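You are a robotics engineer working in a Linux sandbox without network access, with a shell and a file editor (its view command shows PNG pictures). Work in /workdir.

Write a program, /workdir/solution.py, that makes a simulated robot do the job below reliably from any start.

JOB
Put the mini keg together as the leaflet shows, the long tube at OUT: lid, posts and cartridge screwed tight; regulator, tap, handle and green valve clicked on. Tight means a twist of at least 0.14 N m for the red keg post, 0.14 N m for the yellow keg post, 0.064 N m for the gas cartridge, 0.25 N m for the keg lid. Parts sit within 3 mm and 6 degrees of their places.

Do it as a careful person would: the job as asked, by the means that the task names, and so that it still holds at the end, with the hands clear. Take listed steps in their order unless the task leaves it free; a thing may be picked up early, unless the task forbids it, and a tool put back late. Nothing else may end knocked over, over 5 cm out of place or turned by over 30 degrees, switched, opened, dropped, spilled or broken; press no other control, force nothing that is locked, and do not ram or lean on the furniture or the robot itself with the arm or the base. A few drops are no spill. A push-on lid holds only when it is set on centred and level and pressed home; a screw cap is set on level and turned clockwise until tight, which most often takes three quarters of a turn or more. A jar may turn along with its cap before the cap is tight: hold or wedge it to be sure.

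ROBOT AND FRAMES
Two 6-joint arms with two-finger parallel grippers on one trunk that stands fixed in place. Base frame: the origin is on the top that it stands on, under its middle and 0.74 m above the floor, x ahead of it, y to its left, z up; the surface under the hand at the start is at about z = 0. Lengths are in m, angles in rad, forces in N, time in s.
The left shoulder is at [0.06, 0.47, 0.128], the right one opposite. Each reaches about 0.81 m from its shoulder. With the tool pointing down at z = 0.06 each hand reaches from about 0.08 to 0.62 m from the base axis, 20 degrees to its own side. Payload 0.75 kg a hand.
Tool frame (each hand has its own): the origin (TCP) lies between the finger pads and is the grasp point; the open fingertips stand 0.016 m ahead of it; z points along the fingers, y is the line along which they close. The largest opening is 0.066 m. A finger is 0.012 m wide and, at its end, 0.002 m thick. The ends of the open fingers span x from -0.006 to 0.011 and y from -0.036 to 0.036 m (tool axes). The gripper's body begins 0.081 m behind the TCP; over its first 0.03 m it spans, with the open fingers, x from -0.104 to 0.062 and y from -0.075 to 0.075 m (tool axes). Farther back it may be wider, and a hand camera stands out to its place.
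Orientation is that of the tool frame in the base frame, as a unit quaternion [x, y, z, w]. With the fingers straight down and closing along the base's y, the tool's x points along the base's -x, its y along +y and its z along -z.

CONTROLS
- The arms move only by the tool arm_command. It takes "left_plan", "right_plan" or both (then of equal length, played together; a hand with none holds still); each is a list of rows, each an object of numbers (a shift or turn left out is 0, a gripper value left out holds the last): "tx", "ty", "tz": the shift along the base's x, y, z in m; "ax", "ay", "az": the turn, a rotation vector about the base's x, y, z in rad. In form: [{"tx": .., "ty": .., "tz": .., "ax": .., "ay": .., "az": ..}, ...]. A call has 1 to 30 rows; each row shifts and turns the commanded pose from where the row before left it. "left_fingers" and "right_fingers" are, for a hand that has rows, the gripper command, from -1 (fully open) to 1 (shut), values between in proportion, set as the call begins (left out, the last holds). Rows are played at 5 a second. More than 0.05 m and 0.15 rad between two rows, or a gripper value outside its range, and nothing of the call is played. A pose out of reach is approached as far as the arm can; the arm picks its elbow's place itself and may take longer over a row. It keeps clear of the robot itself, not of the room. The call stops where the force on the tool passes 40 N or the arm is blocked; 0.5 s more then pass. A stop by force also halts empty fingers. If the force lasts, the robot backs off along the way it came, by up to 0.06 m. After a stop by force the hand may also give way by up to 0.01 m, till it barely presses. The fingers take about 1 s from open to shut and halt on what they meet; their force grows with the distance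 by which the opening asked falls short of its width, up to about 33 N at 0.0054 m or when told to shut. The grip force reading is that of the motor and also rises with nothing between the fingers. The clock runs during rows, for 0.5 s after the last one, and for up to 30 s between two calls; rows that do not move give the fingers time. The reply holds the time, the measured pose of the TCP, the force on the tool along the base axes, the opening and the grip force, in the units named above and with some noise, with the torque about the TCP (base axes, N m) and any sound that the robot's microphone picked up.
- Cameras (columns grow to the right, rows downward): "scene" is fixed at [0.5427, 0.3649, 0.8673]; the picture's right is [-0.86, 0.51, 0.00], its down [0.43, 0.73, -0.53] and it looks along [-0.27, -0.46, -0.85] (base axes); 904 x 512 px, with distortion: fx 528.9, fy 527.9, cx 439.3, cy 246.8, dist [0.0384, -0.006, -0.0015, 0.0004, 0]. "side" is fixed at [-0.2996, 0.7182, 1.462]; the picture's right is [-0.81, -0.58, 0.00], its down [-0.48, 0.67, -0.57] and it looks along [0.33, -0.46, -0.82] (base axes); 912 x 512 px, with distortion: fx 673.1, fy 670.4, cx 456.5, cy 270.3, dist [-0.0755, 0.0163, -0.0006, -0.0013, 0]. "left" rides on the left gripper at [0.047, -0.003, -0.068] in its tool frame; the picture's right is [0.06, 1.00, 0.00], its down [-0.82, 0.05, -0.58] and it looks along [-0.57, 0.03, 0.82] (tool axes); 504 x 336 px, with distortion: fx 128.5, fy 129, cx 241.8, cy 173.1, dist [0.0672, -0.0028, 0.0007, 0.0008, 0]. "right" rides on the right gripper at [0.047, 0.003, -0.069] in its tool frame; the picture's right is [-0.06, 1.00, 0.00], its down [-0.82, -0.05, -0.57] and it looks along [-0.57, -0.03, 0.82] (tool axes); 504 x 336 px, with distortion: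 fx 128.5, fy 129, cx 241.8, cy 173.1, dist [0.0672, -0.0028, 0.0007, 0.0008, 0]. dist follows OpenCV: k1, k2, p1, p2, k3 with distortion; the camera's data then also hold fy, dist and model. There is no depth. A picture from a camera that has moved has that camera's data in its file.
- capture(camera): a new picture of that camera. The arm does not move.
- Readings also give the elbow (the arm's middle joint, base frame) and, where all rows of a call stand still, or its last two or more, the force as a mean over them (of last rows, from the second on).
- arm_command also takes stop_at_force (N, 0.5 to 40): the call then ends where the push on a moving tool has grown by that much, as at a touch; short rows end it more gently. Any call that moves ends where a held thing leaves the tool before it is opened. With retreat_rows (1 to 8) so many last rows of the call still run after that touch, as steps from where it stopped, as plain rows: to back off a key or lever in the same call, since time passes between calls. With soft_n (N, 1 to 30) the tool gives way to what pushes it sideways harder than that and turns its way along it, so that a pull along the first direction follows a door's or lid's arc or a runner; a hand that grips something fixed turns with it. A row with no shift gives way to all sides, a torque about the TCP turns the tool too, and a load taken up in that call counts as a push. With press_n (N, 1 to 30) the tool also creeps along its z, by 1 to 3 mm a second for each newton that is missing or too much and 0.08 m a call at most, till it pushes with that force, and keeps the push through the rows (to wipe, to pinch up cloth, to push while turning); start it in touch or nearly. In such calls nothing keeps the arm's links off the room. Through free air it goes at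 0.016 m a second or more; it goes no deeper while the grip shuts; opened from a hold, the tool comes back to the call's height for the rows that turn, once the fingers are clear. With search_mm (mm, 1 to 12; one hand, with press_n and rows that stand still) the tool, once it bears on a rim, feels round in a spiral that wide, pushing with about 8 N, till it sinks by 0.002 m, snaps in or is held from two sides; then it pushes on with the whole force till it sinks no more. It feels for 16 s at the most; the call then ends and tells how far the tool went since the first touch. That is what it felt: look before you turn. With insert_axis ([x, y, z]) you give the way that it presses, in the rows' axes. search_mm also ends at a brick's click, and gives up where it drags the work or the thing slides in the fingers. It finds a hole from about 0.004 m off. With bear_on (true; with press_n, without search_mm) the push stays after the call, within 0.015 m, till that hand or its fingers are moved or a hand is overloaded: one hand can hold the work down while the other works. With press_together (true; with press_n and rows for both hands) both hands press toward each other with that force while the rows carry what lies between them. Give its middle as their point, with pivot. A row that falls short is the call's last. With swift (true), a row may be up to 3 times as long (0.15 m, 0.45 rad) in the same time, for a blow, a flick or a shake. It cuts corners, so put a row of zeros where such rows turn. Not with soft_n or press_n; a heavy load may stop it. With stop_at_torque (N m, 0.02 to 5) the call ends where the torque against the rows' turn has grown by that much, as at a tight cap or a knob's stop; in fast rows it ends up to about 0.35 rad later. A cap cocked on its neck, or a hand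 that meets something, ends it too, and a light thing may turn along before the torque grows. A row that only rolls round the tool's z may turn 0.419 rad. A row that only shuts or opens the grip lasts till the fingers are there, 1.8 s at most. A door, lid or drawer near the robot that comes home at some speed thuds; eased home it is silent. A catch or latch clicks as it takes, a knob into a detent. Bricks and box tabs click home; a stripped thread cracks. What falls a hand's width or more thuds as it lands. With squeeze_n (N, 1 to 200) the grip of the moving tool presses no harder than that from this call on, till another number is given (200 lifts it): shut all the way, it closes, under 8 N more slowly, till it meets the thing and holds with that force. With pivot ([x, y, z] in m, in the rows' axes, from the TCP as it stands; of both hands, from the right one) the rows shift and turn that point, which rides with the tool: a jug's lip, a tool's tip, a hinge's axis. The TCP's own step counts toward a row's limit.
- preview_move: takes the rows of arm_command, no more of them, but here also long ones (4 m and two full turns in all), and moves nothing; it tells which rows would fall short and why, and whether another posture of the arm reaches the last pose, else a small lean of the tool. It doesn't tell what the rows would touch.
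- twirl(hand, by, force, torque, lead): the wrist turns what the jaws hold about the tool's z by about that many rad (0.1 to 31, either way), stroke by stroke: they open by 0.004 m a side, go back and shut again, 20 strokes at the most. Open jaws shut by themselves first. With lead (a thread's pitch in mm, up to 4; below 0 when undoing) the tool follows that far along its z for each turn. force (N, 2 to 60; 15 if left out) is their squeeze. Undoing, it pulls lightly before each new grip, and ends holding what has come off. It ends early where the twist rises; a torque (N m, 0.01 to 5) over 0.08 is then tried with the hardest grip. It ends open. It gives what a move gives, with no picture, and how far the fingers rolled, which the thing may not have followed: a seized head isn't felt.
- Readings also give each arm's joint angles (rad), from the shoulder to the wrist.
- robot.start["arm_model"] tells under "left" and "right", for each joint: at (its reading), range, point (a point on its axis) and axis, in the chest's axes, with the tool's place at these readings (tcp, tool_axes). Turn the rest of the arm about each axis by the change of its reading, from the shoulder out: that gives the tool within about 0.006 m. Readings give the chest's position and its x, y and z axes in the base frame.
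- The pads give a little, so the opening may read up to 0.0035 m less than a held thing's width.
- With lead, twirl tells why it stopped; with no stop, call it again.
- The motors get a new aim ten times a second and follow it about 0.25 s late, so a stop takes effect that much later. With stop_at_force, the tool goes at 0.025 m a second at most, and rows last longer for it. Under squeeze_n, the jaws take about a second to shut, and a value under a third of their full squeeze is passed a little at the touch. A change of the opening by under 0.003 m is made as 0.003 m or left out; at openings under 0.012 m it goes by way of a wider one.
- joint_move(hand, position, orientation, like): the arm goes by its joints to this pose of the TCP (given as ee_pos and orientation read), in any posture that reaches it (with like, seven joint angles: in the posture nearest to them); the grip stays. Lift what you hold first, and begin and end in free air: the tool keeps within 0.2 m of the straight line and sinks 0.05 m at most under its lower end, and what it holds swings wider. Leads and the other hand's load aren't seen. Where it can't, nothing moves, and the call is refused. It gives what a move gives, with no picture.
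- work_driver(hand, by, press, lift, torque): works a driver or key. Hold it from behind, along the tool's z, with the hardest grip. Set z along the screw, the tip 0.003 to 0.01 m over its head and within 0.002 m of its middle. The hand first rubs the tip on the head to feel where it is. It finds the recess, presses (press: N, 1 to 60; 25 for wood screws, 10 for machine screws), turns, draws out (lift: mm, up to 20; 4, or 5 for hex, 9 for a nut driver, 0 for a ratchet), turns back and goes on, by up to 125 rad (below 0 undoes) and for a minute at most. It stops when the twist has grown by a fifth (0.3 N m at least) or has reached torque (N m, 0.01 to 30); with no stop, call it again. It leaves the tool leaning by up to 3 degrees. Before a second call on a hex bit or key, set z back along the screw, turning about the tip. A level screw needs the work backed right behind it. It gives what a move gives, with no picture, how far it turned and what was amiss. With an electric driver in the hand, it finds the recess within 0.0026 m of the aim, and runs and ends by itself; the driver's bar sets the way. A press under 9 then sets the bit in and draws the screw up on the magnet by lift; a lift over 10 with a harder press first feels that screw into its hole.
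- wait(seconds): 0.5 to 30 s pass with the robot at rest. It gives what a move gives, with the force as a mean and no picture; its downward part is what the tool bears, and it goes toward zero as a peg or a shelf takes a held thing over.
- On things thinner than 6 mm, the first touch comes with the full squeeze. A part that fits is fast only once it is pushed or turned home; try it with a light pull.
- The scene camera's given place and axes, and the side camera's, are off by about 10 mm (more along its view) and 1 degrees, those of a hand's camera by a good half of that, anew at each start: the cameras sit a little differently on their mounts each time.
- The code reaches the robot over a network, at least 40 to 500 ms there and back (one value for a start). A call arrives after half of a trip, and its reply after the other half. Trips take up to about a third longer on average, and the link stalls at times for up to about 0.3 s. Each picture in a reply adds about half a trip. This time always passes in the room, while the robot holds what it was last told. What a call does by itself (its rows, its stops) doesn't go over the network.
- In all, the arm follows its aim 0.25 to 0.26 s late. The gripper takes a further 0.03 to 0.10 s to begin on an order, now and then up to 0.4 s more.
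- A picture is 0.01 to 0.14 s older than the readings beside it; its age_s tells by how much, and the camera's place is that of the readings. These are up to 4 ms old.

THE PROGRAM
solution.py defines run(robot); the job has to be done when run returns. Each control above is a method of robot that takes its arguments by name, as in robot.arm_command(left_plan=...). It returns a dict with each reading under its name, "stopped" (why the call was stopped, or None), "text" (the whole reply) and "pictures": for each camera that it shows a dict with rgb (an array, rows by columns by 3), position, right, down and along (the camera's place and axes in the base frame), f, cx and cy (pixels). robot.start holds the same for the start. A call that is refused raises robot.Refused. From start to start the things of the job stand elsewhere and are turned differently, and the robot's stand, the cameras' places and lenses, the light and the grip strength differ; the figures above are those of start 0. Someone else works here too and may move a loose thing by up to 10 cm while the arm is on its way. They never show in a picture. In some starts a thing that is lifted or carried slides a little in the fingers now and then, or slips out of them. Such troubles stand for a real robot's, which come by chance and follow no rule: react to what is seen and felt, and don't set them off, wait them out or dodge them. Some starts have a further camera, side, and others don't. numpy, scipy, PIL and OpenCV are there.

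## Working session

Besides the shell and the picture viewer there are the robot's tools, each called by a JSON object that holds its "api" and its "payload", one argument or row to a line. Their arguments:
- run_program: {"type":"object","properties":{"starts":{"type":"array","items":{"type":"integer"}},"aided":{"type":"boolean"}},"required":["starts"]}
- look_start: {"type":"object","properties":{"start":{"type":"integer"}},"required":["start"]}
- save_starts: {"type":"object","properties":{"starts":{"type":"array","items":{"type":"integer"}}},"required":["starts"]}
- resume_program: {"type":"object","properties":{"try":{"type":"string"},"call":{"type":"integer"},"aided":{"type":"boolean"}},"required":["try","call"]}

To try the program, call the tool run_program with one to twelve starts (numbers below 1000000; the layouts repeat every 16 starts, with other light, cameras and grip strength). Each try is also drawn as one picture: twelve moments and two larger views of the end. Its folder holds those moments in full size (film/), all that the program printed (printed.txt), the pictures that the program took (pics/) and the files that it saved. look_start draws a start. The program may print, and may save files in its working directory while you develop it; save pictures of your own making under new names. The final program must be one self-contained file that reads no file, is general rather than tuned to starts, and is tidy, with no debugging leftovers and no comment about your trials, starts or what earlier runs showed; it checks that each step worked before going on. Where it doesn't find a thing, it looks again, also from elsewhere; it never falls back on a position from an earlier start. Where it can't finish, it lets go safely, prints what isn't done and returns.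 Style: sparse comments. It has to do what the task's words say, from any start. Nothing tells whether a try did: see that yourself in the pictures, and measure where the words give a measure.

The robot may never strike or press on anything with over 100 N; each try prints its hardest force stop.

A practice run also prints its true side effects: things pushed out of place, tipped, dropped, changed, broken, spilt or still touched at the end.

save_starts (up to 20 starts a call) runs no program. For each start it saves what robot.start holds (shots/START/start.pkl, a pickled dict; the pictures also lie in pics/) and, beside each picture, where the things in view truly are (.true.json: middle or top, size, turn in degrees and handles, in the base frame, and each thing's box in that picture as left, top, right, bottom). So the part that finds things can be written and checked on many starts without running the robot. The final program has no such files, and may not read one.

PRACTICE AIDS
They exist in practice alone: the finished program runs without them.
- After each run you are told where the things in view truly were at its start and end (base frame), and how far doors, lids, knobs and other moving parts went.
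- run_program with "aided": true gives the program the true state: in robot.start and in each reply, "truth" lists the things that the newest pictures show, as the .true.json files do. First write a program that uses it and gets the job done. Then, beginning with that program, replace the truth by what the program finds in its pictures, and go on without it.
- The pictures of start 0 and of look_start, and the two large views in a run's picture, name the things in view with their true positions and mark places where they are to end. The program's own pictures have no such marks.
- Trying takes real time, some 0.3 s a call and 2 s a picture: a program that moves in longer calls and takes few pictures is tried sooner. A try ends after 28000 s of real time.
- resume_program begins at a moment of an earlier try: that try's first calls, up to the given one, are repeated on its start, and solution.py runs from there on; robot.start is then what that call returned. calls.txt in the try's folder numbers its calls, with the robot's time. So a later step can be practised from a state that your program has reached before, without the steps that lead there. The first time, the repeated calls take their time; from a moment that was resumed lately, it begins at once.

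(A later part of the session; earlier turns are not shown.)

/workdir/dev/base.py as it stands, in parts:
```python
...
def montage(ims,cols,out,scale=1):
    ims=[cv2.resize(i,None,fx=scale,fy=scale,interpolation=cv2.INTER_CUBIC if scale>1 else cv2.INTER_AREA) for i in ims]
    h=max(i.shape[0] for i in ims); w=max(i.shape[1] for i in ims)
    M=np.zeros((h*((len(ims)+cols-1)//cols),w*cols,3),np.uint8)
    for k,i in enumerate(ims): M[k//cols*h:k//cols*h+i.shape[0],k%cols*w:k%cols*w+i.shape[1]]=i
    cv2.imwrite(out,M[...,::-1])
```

View /workdir/start0/pics/000_scene.png

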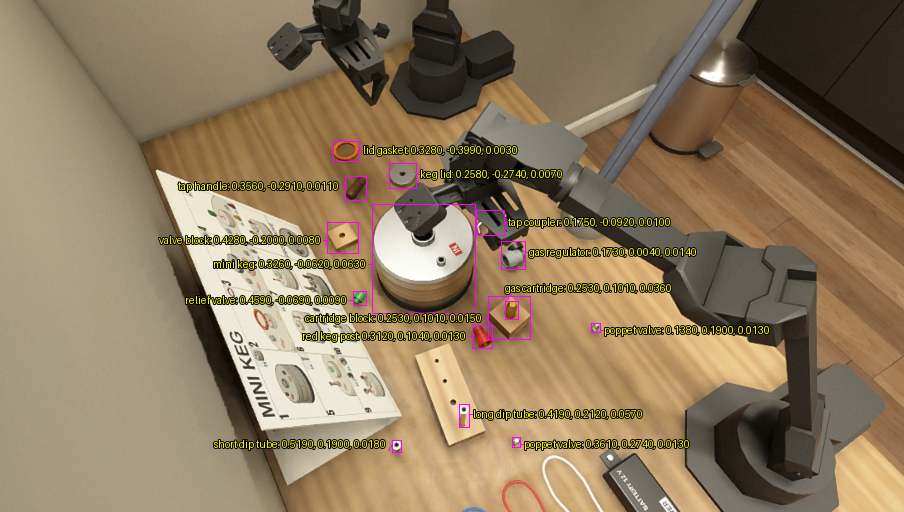

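View /workdir/tmp/l.png

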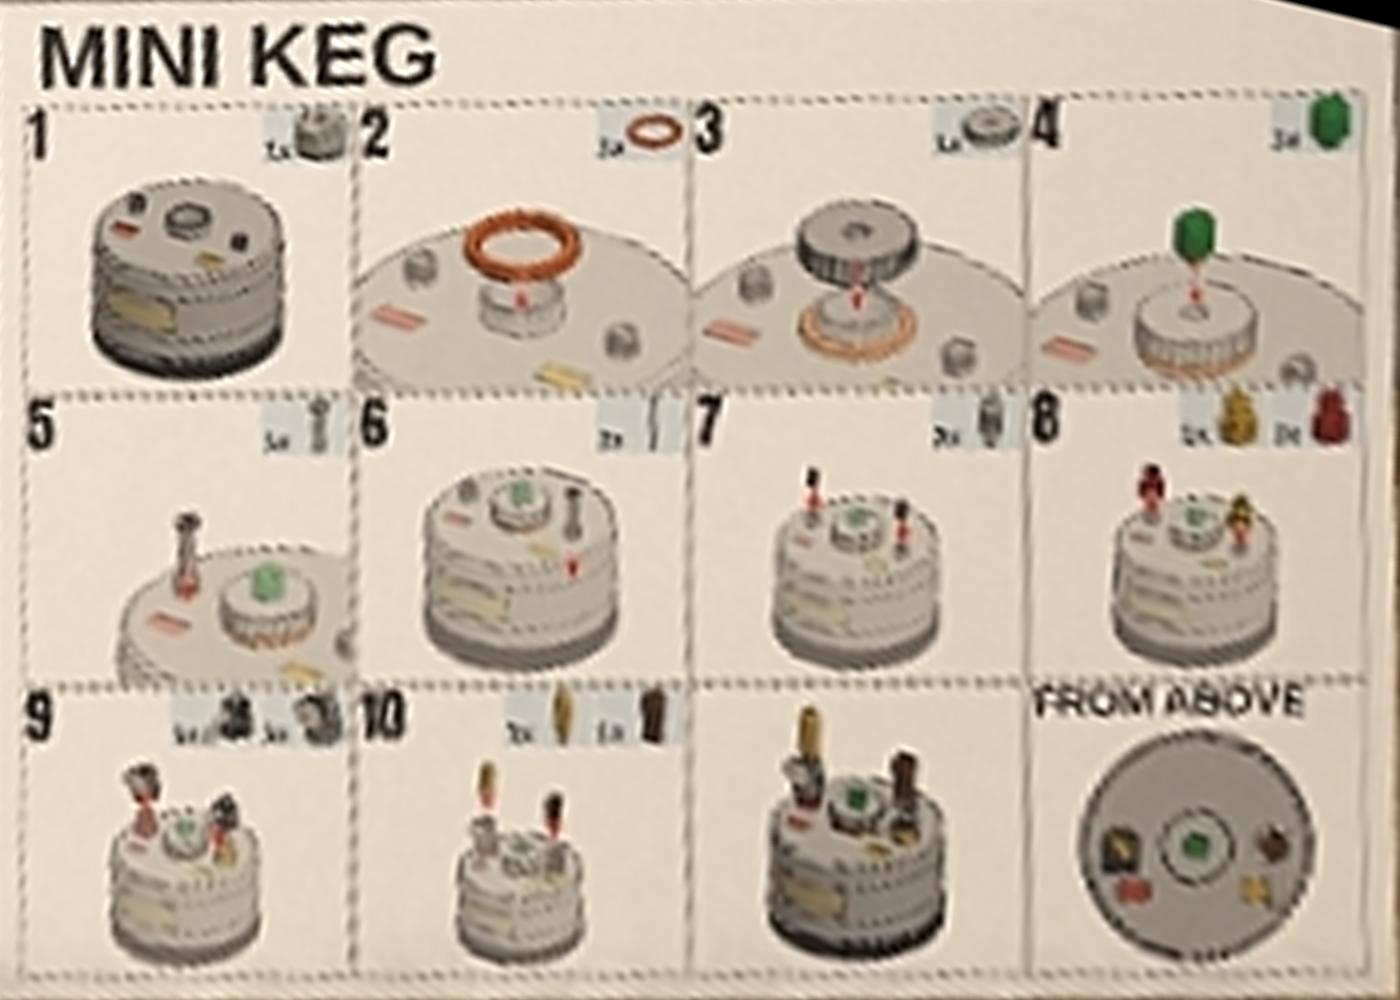

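```bash
cd /workdir && ls runs/005_start1/my runs/004_start1/my runs/003_start1/* | grep png | tr '\n' ' '; cat tmp/t.py; python tmp/t.py
```

```text
runs/003_start1/film.png 00_0s.png 01_0s.png 02_2s.png 03_2s.png 04_2s.png 05_2s.png 06_9s.png 07_9s.png 08_9s.png 09_9s.png 10_9s.png 11_9s.png 000_left.png 000_right.png 000_scene.png 000_side.png 002_right.png 003_scene.png 008_right.png 0048_right_keg.png 0051_right_keg.png 0054_right_keg.png 0057_right_keg.png 0060_right_keg.png 0063_right_keg.png 0066_right_keg.png 0069_right_keg.png 0072_right_keg.png 0075_right_keg.png 0078_right_keg.png 0081_right_keg.png 0084_right_keg.png 0087_right_keg.png 0090_right_keg.png 0006_right_tap.png 0012_right_tap.png 0018_right_tap.png 0024_right_lid.png 0030_right_gasket.png 0036_right_valve.png 0042_right_yellow.png 0048_right_yellow.png 0054_right_handle.png 0060_right_reg.png 0066_right_reg.png 0069_right_leaf.png 0071_right_leaf.png 0073_right_leaf.png 0081_left_short.png 0087_left_poppet.png 0093_left_cart.png 0099_left_long.png 0103_left_hand.png 0105_left_hand.png 0107_left_hand.png import json, glob, collections
T=collections.defaultdict(list)
for i in range(16):
    seen=set()
    for f in glob.glob(f'shots/{i}/pics/*.true.json'):
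        for t in json.load(open(f))['things']:
            k=(t['name'],tuple(t['centre']))
            if k in seen: continue
            seen.add(k); T[t['name']].append((i,t))
for n,l in T.items():
    if 'jar' in n or 'plug' in n or 'lead' in n: continue
    print(n,l[0][1]['size'], set(k for _,t in l for k in t))
    print('  '+' | '.join(f"{i}: {t['centre'][0]:.3f} {t['centre'][1]:.3f} {t['centre'][2]:.3f} y{t['yaw']:.0f} t{t['tilt']}" for i,t in l))
print(list(T))
mini keg [0.176, 0.176, 0.126] {'yaw', 'box', 'tilt', 'centre', 'foot_top_z', 'size', 'name'}
  0: 0.326 -0.062 0.063 y-90 t0 | 1: 0.416 -0.153 0.063 y-97 t0 | 2: 0.327 -0.052 0.063 y-87 t0 | 3: 0.317 -0.113 0.063 y-94 t0 | 4: 0.275 -0.119 0.063 y-89 t0 | 5: 0.290 -0.089 0.063 y-89 t0 | 6: 0.349 -0.107 0.063 y-88 t0 | 7: 0.274 -0.083 0.063 y-166 t0 | 8: 0.298 -0.060 0.063 y-90 t0 | 9: 0.346 -0.119 0.063 y-94 t0 | 10: 0.414 -0.109 0.063 y-166 t0 | 11: 0.241 -0.024 0.063 y-88 t0 | 12: 0.298 -0.081 0.063 y-86 t0 | 13: 0.318 -0.063 0.063 y-95 t0 | 14: 0.359 -0.065 0.063 y-94 t0 | 15: 0.248 -0.072 0.063 y-92 t0
short dip tube [0.014, 0.014, 0.036] {'yaw', 'box', 'tilt', 'centre', 'foot_top_z', 'size', 'name'}
  0: 0.519 0.190 0.018 y-118 t0 | 1: 0.435 0.191 0.018 y60 t0 | 2: 0.402 0.200 0.022 y-95 t0 | 3: 0.280 0.110 0.018 y163 t0 | 4: 0.265 0.059 0.018 y92 t0 | 5: 0.460 0.174 0.018 y94 t0 | 6: 0.303 0.155 0.018 y-27 t0 | 7: 0.278 0.226 0.018 y-1 t0 | 8: 0.382 0.252 0.018 y178 t0 | 9: 0.581 0.184 0.018 y-46 t0 | 10: 0.461 0.139 0.018 y143 t0 | 11: 0.437 0.281 0.018 y-116 t0 | 12: 0.458 0.220 0.018 y59 t0 | 13: 0.283 0.162 0.018 y46 t0 | 14: 0.385 0.188 0.018 y47 t0 | 15: 0.460 0.155 0.018 y-142 t0
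long dip tube [0.014, 0.014, 0.106] {'yaw', 'box', 'tilt', 'centre', 'foot_top_z', 'size', 'name'}
  0: 0.419 0.212 0.057 y-100 t0 | 1: 0.456 0.121 0.057 y-88 t0 | 2: 0.405 0.236 0.057 y-95 t0 | 3: 0.432 0.136 0.057 y-103 t0 | 4: 0.422 0.062 0.057 y-95 t0 | 5: 0.398 0.198 0.057 y-93 t0 | 6: 0.455 0.134 0.057 y-91 t0 | 7: 0.408 0.211 0.057 y-87 t0 | 8: 0.398 0.204 0.057 y-90 t0 | 9: 0.407 0.160 0.057 y-83 t0 | 10: 0.422 0.167 0.057 y-84 t0 | 11: 0.425 0.147 0.057 y-82 t0 | 12: 0.398 0.204 0.057 y-90 t0 | 13: 0.401 0.218 0.057 y-76 t0 | 14: 0.418 0.199 0.057 y-82 t0 | 15: 0.398 0.204 0.057 y-90 t0
poppet valve [0.01, 0.01, 0.025] {'yaw', 'box', 'tilt', 'centre', 'foot_top_z', 'size', 'name'}
  0: 0.361 0.274 0.013 y-21 t0 | 0: 0.138 0.190 0.013 y131 t0 | 1: 0.391 0.016 0.013 y36 t0 | 1: 0.236 -0.015 0.013 y-91 t0 | 2: 0.484 0.227 0.013 y-59 t0 | 2: 0.417 0.299 0.013 y-62 t0 | 3: 0.466 -0.128 0.013 y-83 t0 | 3: 0.186 -0.099 0.013 y108 t0 | 4: 0.348 0.068 0.013 y28 t0 | 4: 0.355 -0.274 0.013 y34 t0 | 5: 0.149 0.125 0.013 y27 t0 | 5: 0.471 0.050 0.013 y-68 t0 | 6: 0.223 0.139 0.013 y0 t0 | 6: 0.492 -0.205 0.013 y148 t0 | 7: 0.430 0.240 0.013 y-162 t0 | 7: 0.428 -0.240 0.013 y77 t0 | 8: 0.455 0.159 0.013 y-173 t0 | 8: 0.220 0.249 0.013 y-154 t0 | 9: 0.465 0.015 0.013 y80 t0 | 9: 0.489 0.092 0.013 y123 t0 | 10: 0.212 0.024 0.013 y-109 t0 | 10: 0.521 0.205 0.013 y97 t0 | 11: 0.221 0.209 0.013 y-86 t0 | 11: 0.205 -0.158 0.013 y-30 t0 | 12: 0.218 0.080 0.013 y-25 t0 | 12: 0.451 -0.035 0.013 y174 t0 | 13: 0.233 0.094 0.013 y-20 t0 | 13: 0.446 -0.078 0.013 y-179 t0 | 14: 0.301 0.254 0.013 y-11 t0 | 14: 0.482 -0.076 0.013 y-92 t0 | 15: 0.180 0.230 0.013 y-83 t0 | 15: 0.308 0.172 0.013 y102 t0
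lid gasket [0.054, 0.054, 0.006] {'yaw', 'box', 'tilt', 'centre', 'foot_top_z', 'size', 'name'}
  0: 0.328 -0.399 0.003 y13 t0 | 1: 0.250 -0.453 0.003 y2 t0 | 2: 0.131 -0.066 0.003 y152 t0 | 3: 0.206 -0.301 0.003 y92 t0 | 4: 0.419 -0.117 0.003 y-6 t0 | 5: 0.108 -0.062 0.003 y71 t0 | 6: 0.522 -0.428 0.003 y-64 t0 | 7: 0.109 -0.243 0.003 y162 t0 | 8: 0.111 -0.182 0.003 y105 t0 | 9: 0.187 -0.392 0.003 y-43 t0 | 10: 0.136 -0.211 0.003 y-19 t0 | 11: 0.473 -0.394 0.003 y156 t0 | 12: 0.096 -0.011 0.003 y-47 t0 | 13: 0.248 -0.366 0.003 y140 t0 | 14: 0.387 -0.244 0.003 y150 t0 | 15: 0.353 -0.227 0.003 y103 t0
keg lid [0.054, 0.054, 0.014] {'yaw', 'box', 'tilt', 'centre', 'foot_top_z', 'size', 'name'}
  0: 0.258 -0.274 0.007 y99 t0 | 1: 0.427 -0.377 0.007 y-68 t0 | 2: 0.212 -0.377 0.007 y72 t0 | 3: 0.160 -0.206 0.007 y101 t0 | 4: 0.276 -0.360 0.007 y94 t0 | 5: 0.359 -0.278 0.007 y-23 t0 | 6: 0.342 -0.308 0.007 y9 t0 | 7: 0.228 -0.303 0.007 y-94 t0 | 8: 0.403 -0.304 0.007 y-91 t0 | 9: 0.357 -0.401 0.007 y29 t0 | 10: 0.387 -0.280 0.007 y-95 t0 | 11: 0.316 -0.223 0.007 y72 t0 | 12: 0.258 -0.364 0.007 y163 t0 | 13: 0.248 -0.274 0.007 y-65 t0 | 14: 0.417 -0.410 0.007 y-178 t0 | 15: 0.164 -0.278 0.007 y-158 t0
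relief valve [0.018, 0.018, 0.022] {'yaw', 'box', 'tilt', 'centre', 'foot_top_z', 'size', 'name'}
  0: 0.459 -0.069 0.009 y28 t90 | 1: 0.236 -0.357 0.009 y27 t90 | 2: 0.165 -0.061 0.010 y6 t64 | 3: 0.457 -0.027 0.009 y93 t90 | 4: 0.471 -0.145 0.009 y-13 t90 | 5: 0.330 -0.394 0.009 y99 t90 | 6: 0.395 -0.435 0.009 y71 t90 | 7: 0.457 -0.106 0.009 y-90 t90 | 8: 0.420 -0.031 0.009 y125 t90 | 9: 0.172 -0.233 0.009 y41 t90 | 10: 0.518 0.054 0.009 y97 t90 | 11: 0.460 -0.277 0.009 y141 t90 | 12: 0.439 -0.096 0.009 y-148 t90 | 13: 0.242 -0.377 0.010 y9 t97 | 14: 0.221 -0.036 0.009 y94 t90 | 15: 0.455 -0.123 0.009 y18 t90
red keg post [0.026, 0.026, 0.033] {'yaw', 'box', 'tilt', 'centre', 'foot_top_z', 'size', 'name'}
  0: 0.312 0.104 0.013 y-96 t90 | 1: 0.332 0.032 0.013 y-79 t90 | 2: 0.314 0.124 0.013 y-9 t90 | 3: 0.226 0.022 0.013 y-103 t90 | 4: 0.287 0.012 0.017 y-78 t0 | 5: 0.308 0.065 0.013 y-126 t90 | 6: 0.363 0.064 0.013 y130 t90 | 7: 0.298 0.090 0.013 y16 t90 | 8: 0.330 0.116 0.013 y-22 t90 | 9: 0.333 0.022 0.013 y-84 t90 | 10: 0.234 -0.023 0.013 y-170 t90 | 11: 0.281 0.166 0.013 y104 t90 | 12: 0.334 0.071 0.013 y52 t90 | 13: 0.303 0.072 0.013 y150 t90 | 14: 0.297 0.070 0.013 y15 t90 | 15: 0.183 0.049 0.013 y3 t90
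yellow keg post [0.026, 0.026, 0.033] {'yaw', 'box', 'tilt', 'centre', 'foot_top_z', 'size', 'name'}
  0: 0.283 -0.195 0.013 y162 t90 | 1: 0.264 -0.262 0.013 y52 t90 | 2: 0.218 -0.297 0.013 y-42 t90 | 3: 0.226 -0.238 0.017 y-84 t0 | 4: 0.129 -0.141 0.013 y-153 t90 | 5: 0.140 -0.176 0.013 y-102 t90 | 6: 0.176 -0.190 0.013 y10 t90 | 7: 0.129 -0.066 0.013 y-179 t90 | 8: 0.175 -0.091 0.013 y109 t90 | 9: 0.128 -0.176 0.013 y-39 t90 | 10: 0.243 -0.176 0.013 y-149 t90 | 11: 0.338 -0.153 0.017 y-104 t0 | 12: 0.302 -0.293 0.013 y-144 t90 | 13: 0.115 -0.102 0.013 y20 t90 | 14: 0.197 -0.254 0.013 y-89 t90 | 15: 0.270 -0.271 0.013 y22 t90
gas regulator [0.03, 0.037, 0.047] {'yaw', 'box', 'tilt', 'centre', 'foot_top_z', 'size', 'name'}
  0: 0.173 0.004 0.014 y138 t99 | 1: 0.144 -0.169 0.014 y154 t99 | 2: 0.286 0.196 0.014 y42 t99 | 3: 0.308 0.170 0.014 y111 t99 | 4: 0.537 0.115 0.014 y-112 t99 | 5: 0.228 0.071 0.014 y-120 t99 | 6: 0.200 -0.115 0.014 y-63 t99 | 7: 0.143 0.264 0.014 y-63 t99 | 8: 0.279 0.265 0.014 y32 t99 | 9: 0.186 -0.081 0.014 y-7 t99 | 10: 0.150 -0.110 0.014 y-83 t99 | 11: 0.406 0.220 0.014 y36 t99 | 12: 0.295 0.208 0.014 y91 t99 | 13: 0.161 0.046 0.014 y111 t99 | 14: 0.166 -0.016 0.014 y-99 t99 | 15: 0.304 0.117 0.014 y133 t99
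tap coupler [0.03, 0.065, 0.041] {'yaw', 'box', 'tilt', 'centre', 'foot_top_z', 'size', 'name'}
  0: 0.175 -0.092 0.010 y-13 t98 | 1: 0.487 -0.521 0.010 y20 t98 | 2: 0.448 -0.326 0.010 y19 t98 | 3: 0.384 -0.427 0.010 y64 t98 | 4: 0.173 -0.357 0.010 y-161 t98 | 5: 0.182 -0.318 0.010 y-8 t98 | 6: 0.256 -0.387 0.010 y-140 t98 | 7: 0.301 -0.416 0.010 y-17 t98 | 8: 0.401 -0.401 0.010 y-153 t98 | 9: 0.455 -0.466 0.010 y-3 t98 | 10: 0.382 -0.420 0.010 y-51 t98 | 11: 0.108 -0.259 0.010 y141 t98 | 12: 0.363 -0.314 0.010 y-120 t98 | 13: 0.527 -0.349 0.010 y-15 t98 | 14: 0.227 -0.395 0.010 y11 t98 | 15: 0.387 -0.316 0.010 y-138 t98
tap handle [0.024, 0.024, 0.05] {'yaw', 'box', 'tilt', 'centre', 'foot_top_z', 'size', 'name'}
  0: 0.356 -0.291 0.011 y-148 t87 | 1: 0.267 -0.125 0.011 y-136 t87 | 2: 0.181 -0.199 0.011 y-108 t87 | 3: 0.307 -0.278 0.011 y-15 t87 | 4: 0.296 -0.453 0.011 y177 t87 | 5: 0.443 -0.097 0.011 y-3 t87 | 6: 0.423 -0.330 0.011 y-46 t87 | 7: 0.342 -0.303 0.011 y130 t87 | 8: 0.234 -0.264 0.011 y-38 t87 | 9: 0.496 -0.144 0.011 y-32 t87 | 10: 0.243 -0.362 0.011 y-40 t87 | 11: 0.444 -0.136 0.011 y176 t87 | 12: 0.116 -0.318 0.011 y-93 t87 | 13: 0.131 -0.243 0.011 y114 t87 | 14: 0.225 -0.163 0.011 y84 t87 | 15: 0.393 -0.037 0.011 y-9 t87
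gas cartridge [0.018, 0.018, 0.064] {'yaw', 'box', 'tilt', 'centre', 'foot_top_z', 'size', 'name'}
  0: 0.253 0.101 0.036 y-80 t0 | 1: 0.325 0.113 0.036 y-60 t0 | 2: 0.110 0.173 0.009 y35 t90 | 3: 0.130 0.068 0.009 y-84 t90 | 4: 0.128 -0.037 0.009 y179 t90 | 5: 0.153 0.051 0.036 y-123 t0 | 6: 0.152 -0.023 0.009 y-37 t90 | 7: 0.163 0.066 0.009 y168 t90 | 8: 0.132 0.214 0.009 y161 t90 | 9: 0.115 0.087 0.009 y-164 t90 | 10: 0.175 0.091 0.009 y-77 t90 | 11: 0.179 0.153 0.036 y-101 t0 | 12: 0.288 0.132 0.009 y22 t90 | 13: 0.212 0.235 0.009 y-64 t90 | 14: 0.308 0.135 0.009 y-114 t90 | 15: 0.141 0.105 0.009 y-169 t90
cartridge block [0.05, 0.05, 0.03] {'yaw', 'box', 'tilt', 'centre', 'foot_top_z', 'size', 'name'}
  0: 0.253 0.101 0.015 y-80 t0 | 2: 0.218 0.150 0.015 y-90 t0 | 5: 0.153 0.051 0.015 y-123 t0 | 7: 0.218 0.150 0.015 y-90 t0 | 8: 0.218 0.150 0.015 y-90 t0 | 15: 0.218 0.150 0.015 y-90 t0
valve block [0.044, 0.044, 0.016] {'yaw', 'box', 'tilt', 'centre', 'foot_top_z', 'size', 'name'}
  0: 0.428 -0.200 0.008 y-90 t0 | 11: 0.428 -0.200 0.008 y-90 t0
tube block [0.15, 0.06, 0.022] {'yaw', 'box', 'tilt', 'centre', 'foot_top_z', 'size', 'name'}
  2: 0.400 0.182 0.011 y-95 t0 | 5: 0.395 0.144 0.011 y-93 t0 | 7: 0.412 0.157 0.011 y-87 t0 | 8: 0.398 0.150 0.011 y-90 t0 | 11: 0.432 0.094 0.011 y-82 t0 | 15: 0.398 0.150 0.011 y-90 t0
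['mini keg', 'short dip tube', 'long dip tube', 'poppet valve', 'lid gasket', 'keg lid', 'relief valve', 'red keg post', 'yellow keg post', 'gas regulator', 'tap coupler', 'tap handle', 'gas cartridge', 'cartridge block', 'valve block', 'pear brew jar', 'berry brew jar', 'tube block', 'white plug', 'red plug']
```

```bash
cd /workdir && cat > tmp/m.py <<'E'
import sys,glob; sys.path.insert(0,'dev')
from base import *
fs=sorted(glob.glob('runs/005_start1/my/*.png'))
fs=[f for f in fs if 'leaf' not in f and 'hand.' not in f]
ims=[cv2.imread(f)[...,::-1][30:190,160:330] for f in fs]
montage(ims,5,'tmp/a.png',2.3)
print(fs)
E
python tmp/m.py
```

```text
['runs/005_start1/my/0006_right_tap.png', 'runs/005_start1/my/0012_right_tap.png', 'runs/005_start1/my/0018_right_tap.png', 'runs/005_start1/my/0024_right_lid.png', 'runs/005_start1/my/0030_right_gasket.png', 'runs/005_start1/my/0036_right_valve.png', 'runs/005_start1/my/0042_right_yellow.png', 'runs/005_start1/my/0048_right_yellow.png', 'runs/005_start1/my/0054_right_handle.png', 'runs/005_start1/my/0060_right_reg.png', 'runs/005_start1/my/0066_right_reg.png', 'runs/005_start1/my/0081_left_short.png', 'runs/005_start1/my/0087_left_poppet.png', 'runs/005_start1/my/0093_left_cart.png', 'runs/005_start1/my/0099_left_long.png']
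```

View /workdir/tmp/a.png

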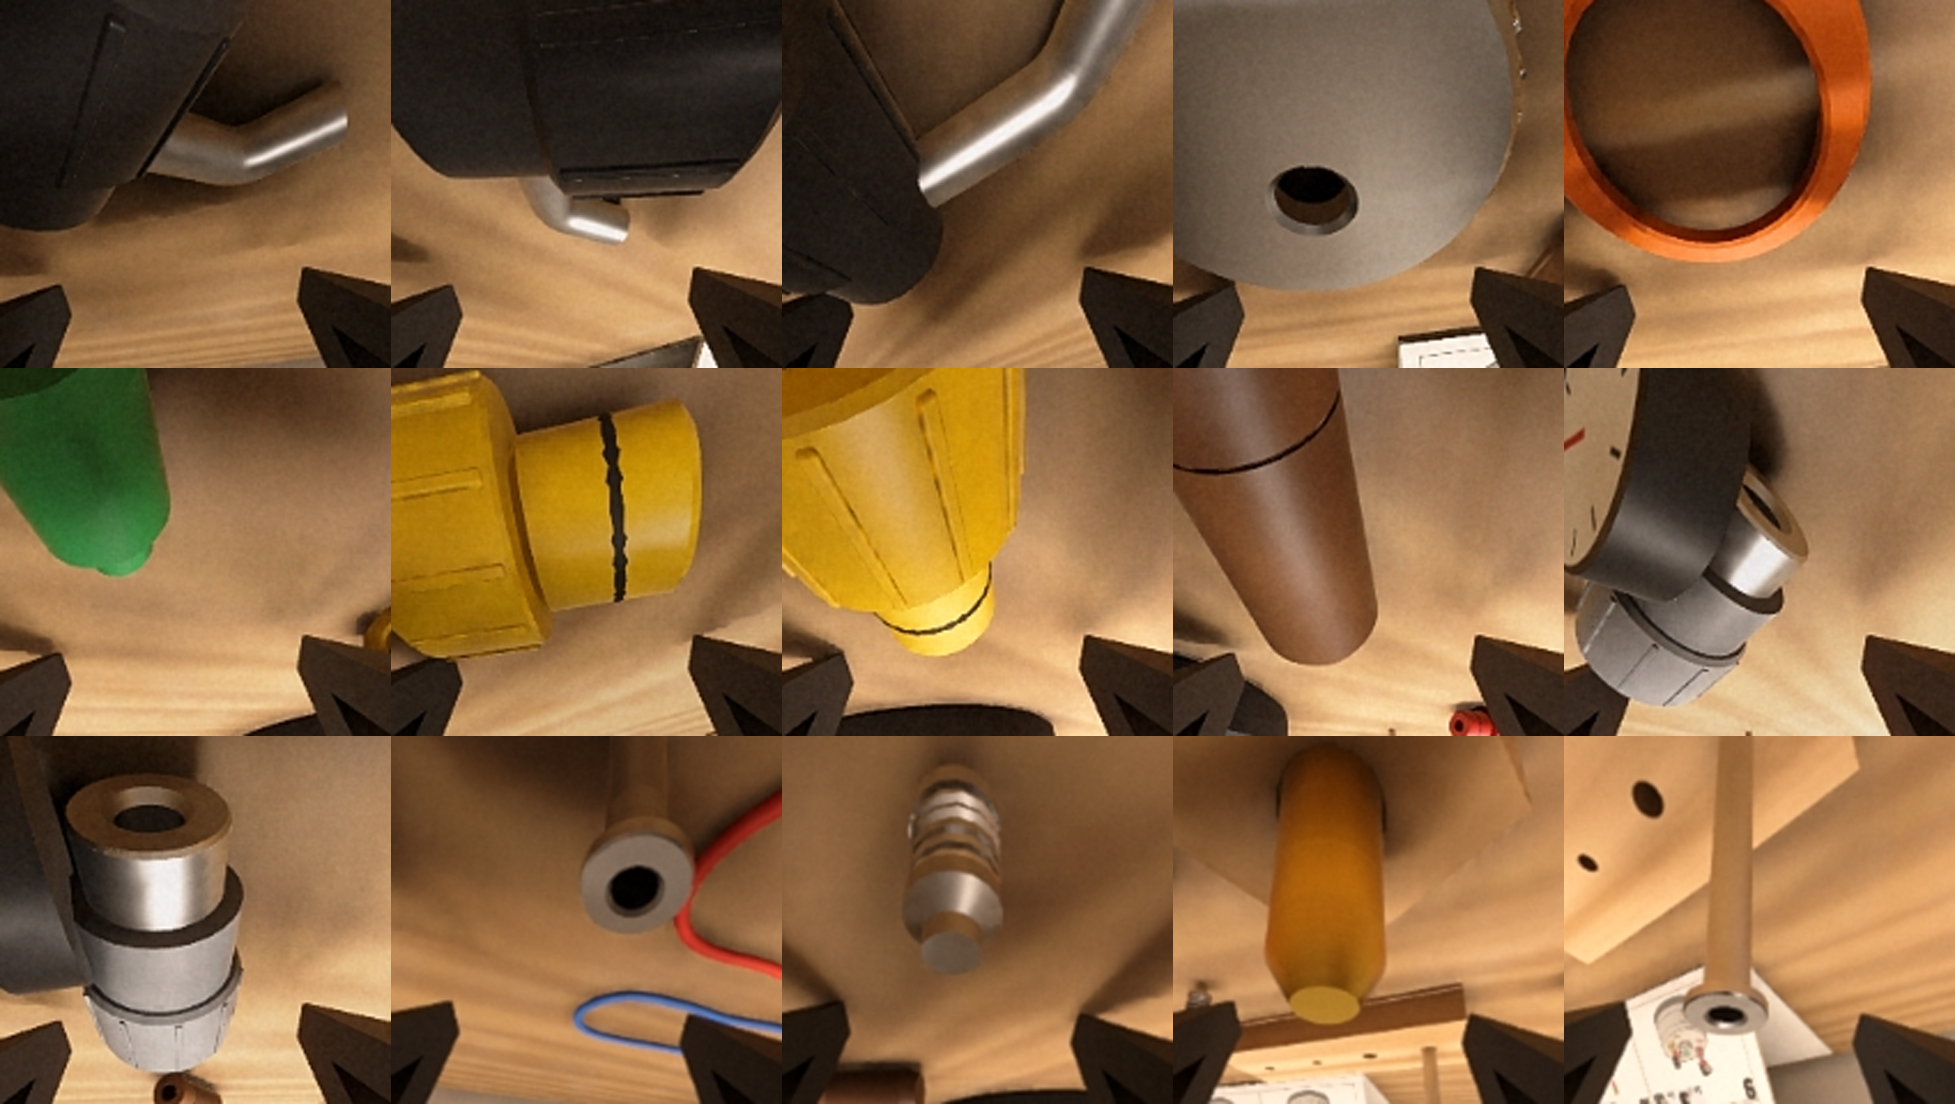

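```bash
cd /workdir && cat > tmp/m.py <<'E'
import sys,glob; sys.path.insert(0,'dev')
from base import *
ims=[cv2.resize(cv2.imread(f'shots/{i}/pics/000_scene.png')[...,::-1],(480,272),interpolation=cv2.INTER_AREA) for i in range(16)]
montage(ims,4,'tmp/a.png',1)
ims=[cv2.imread(f'shots/{i}/pics/000_right.png')[...,::-1] for i in range(16)]
montage(ims,4,'tmp/b.png',.95)
E
python tmp/m.py
```

```text
(no output)
```

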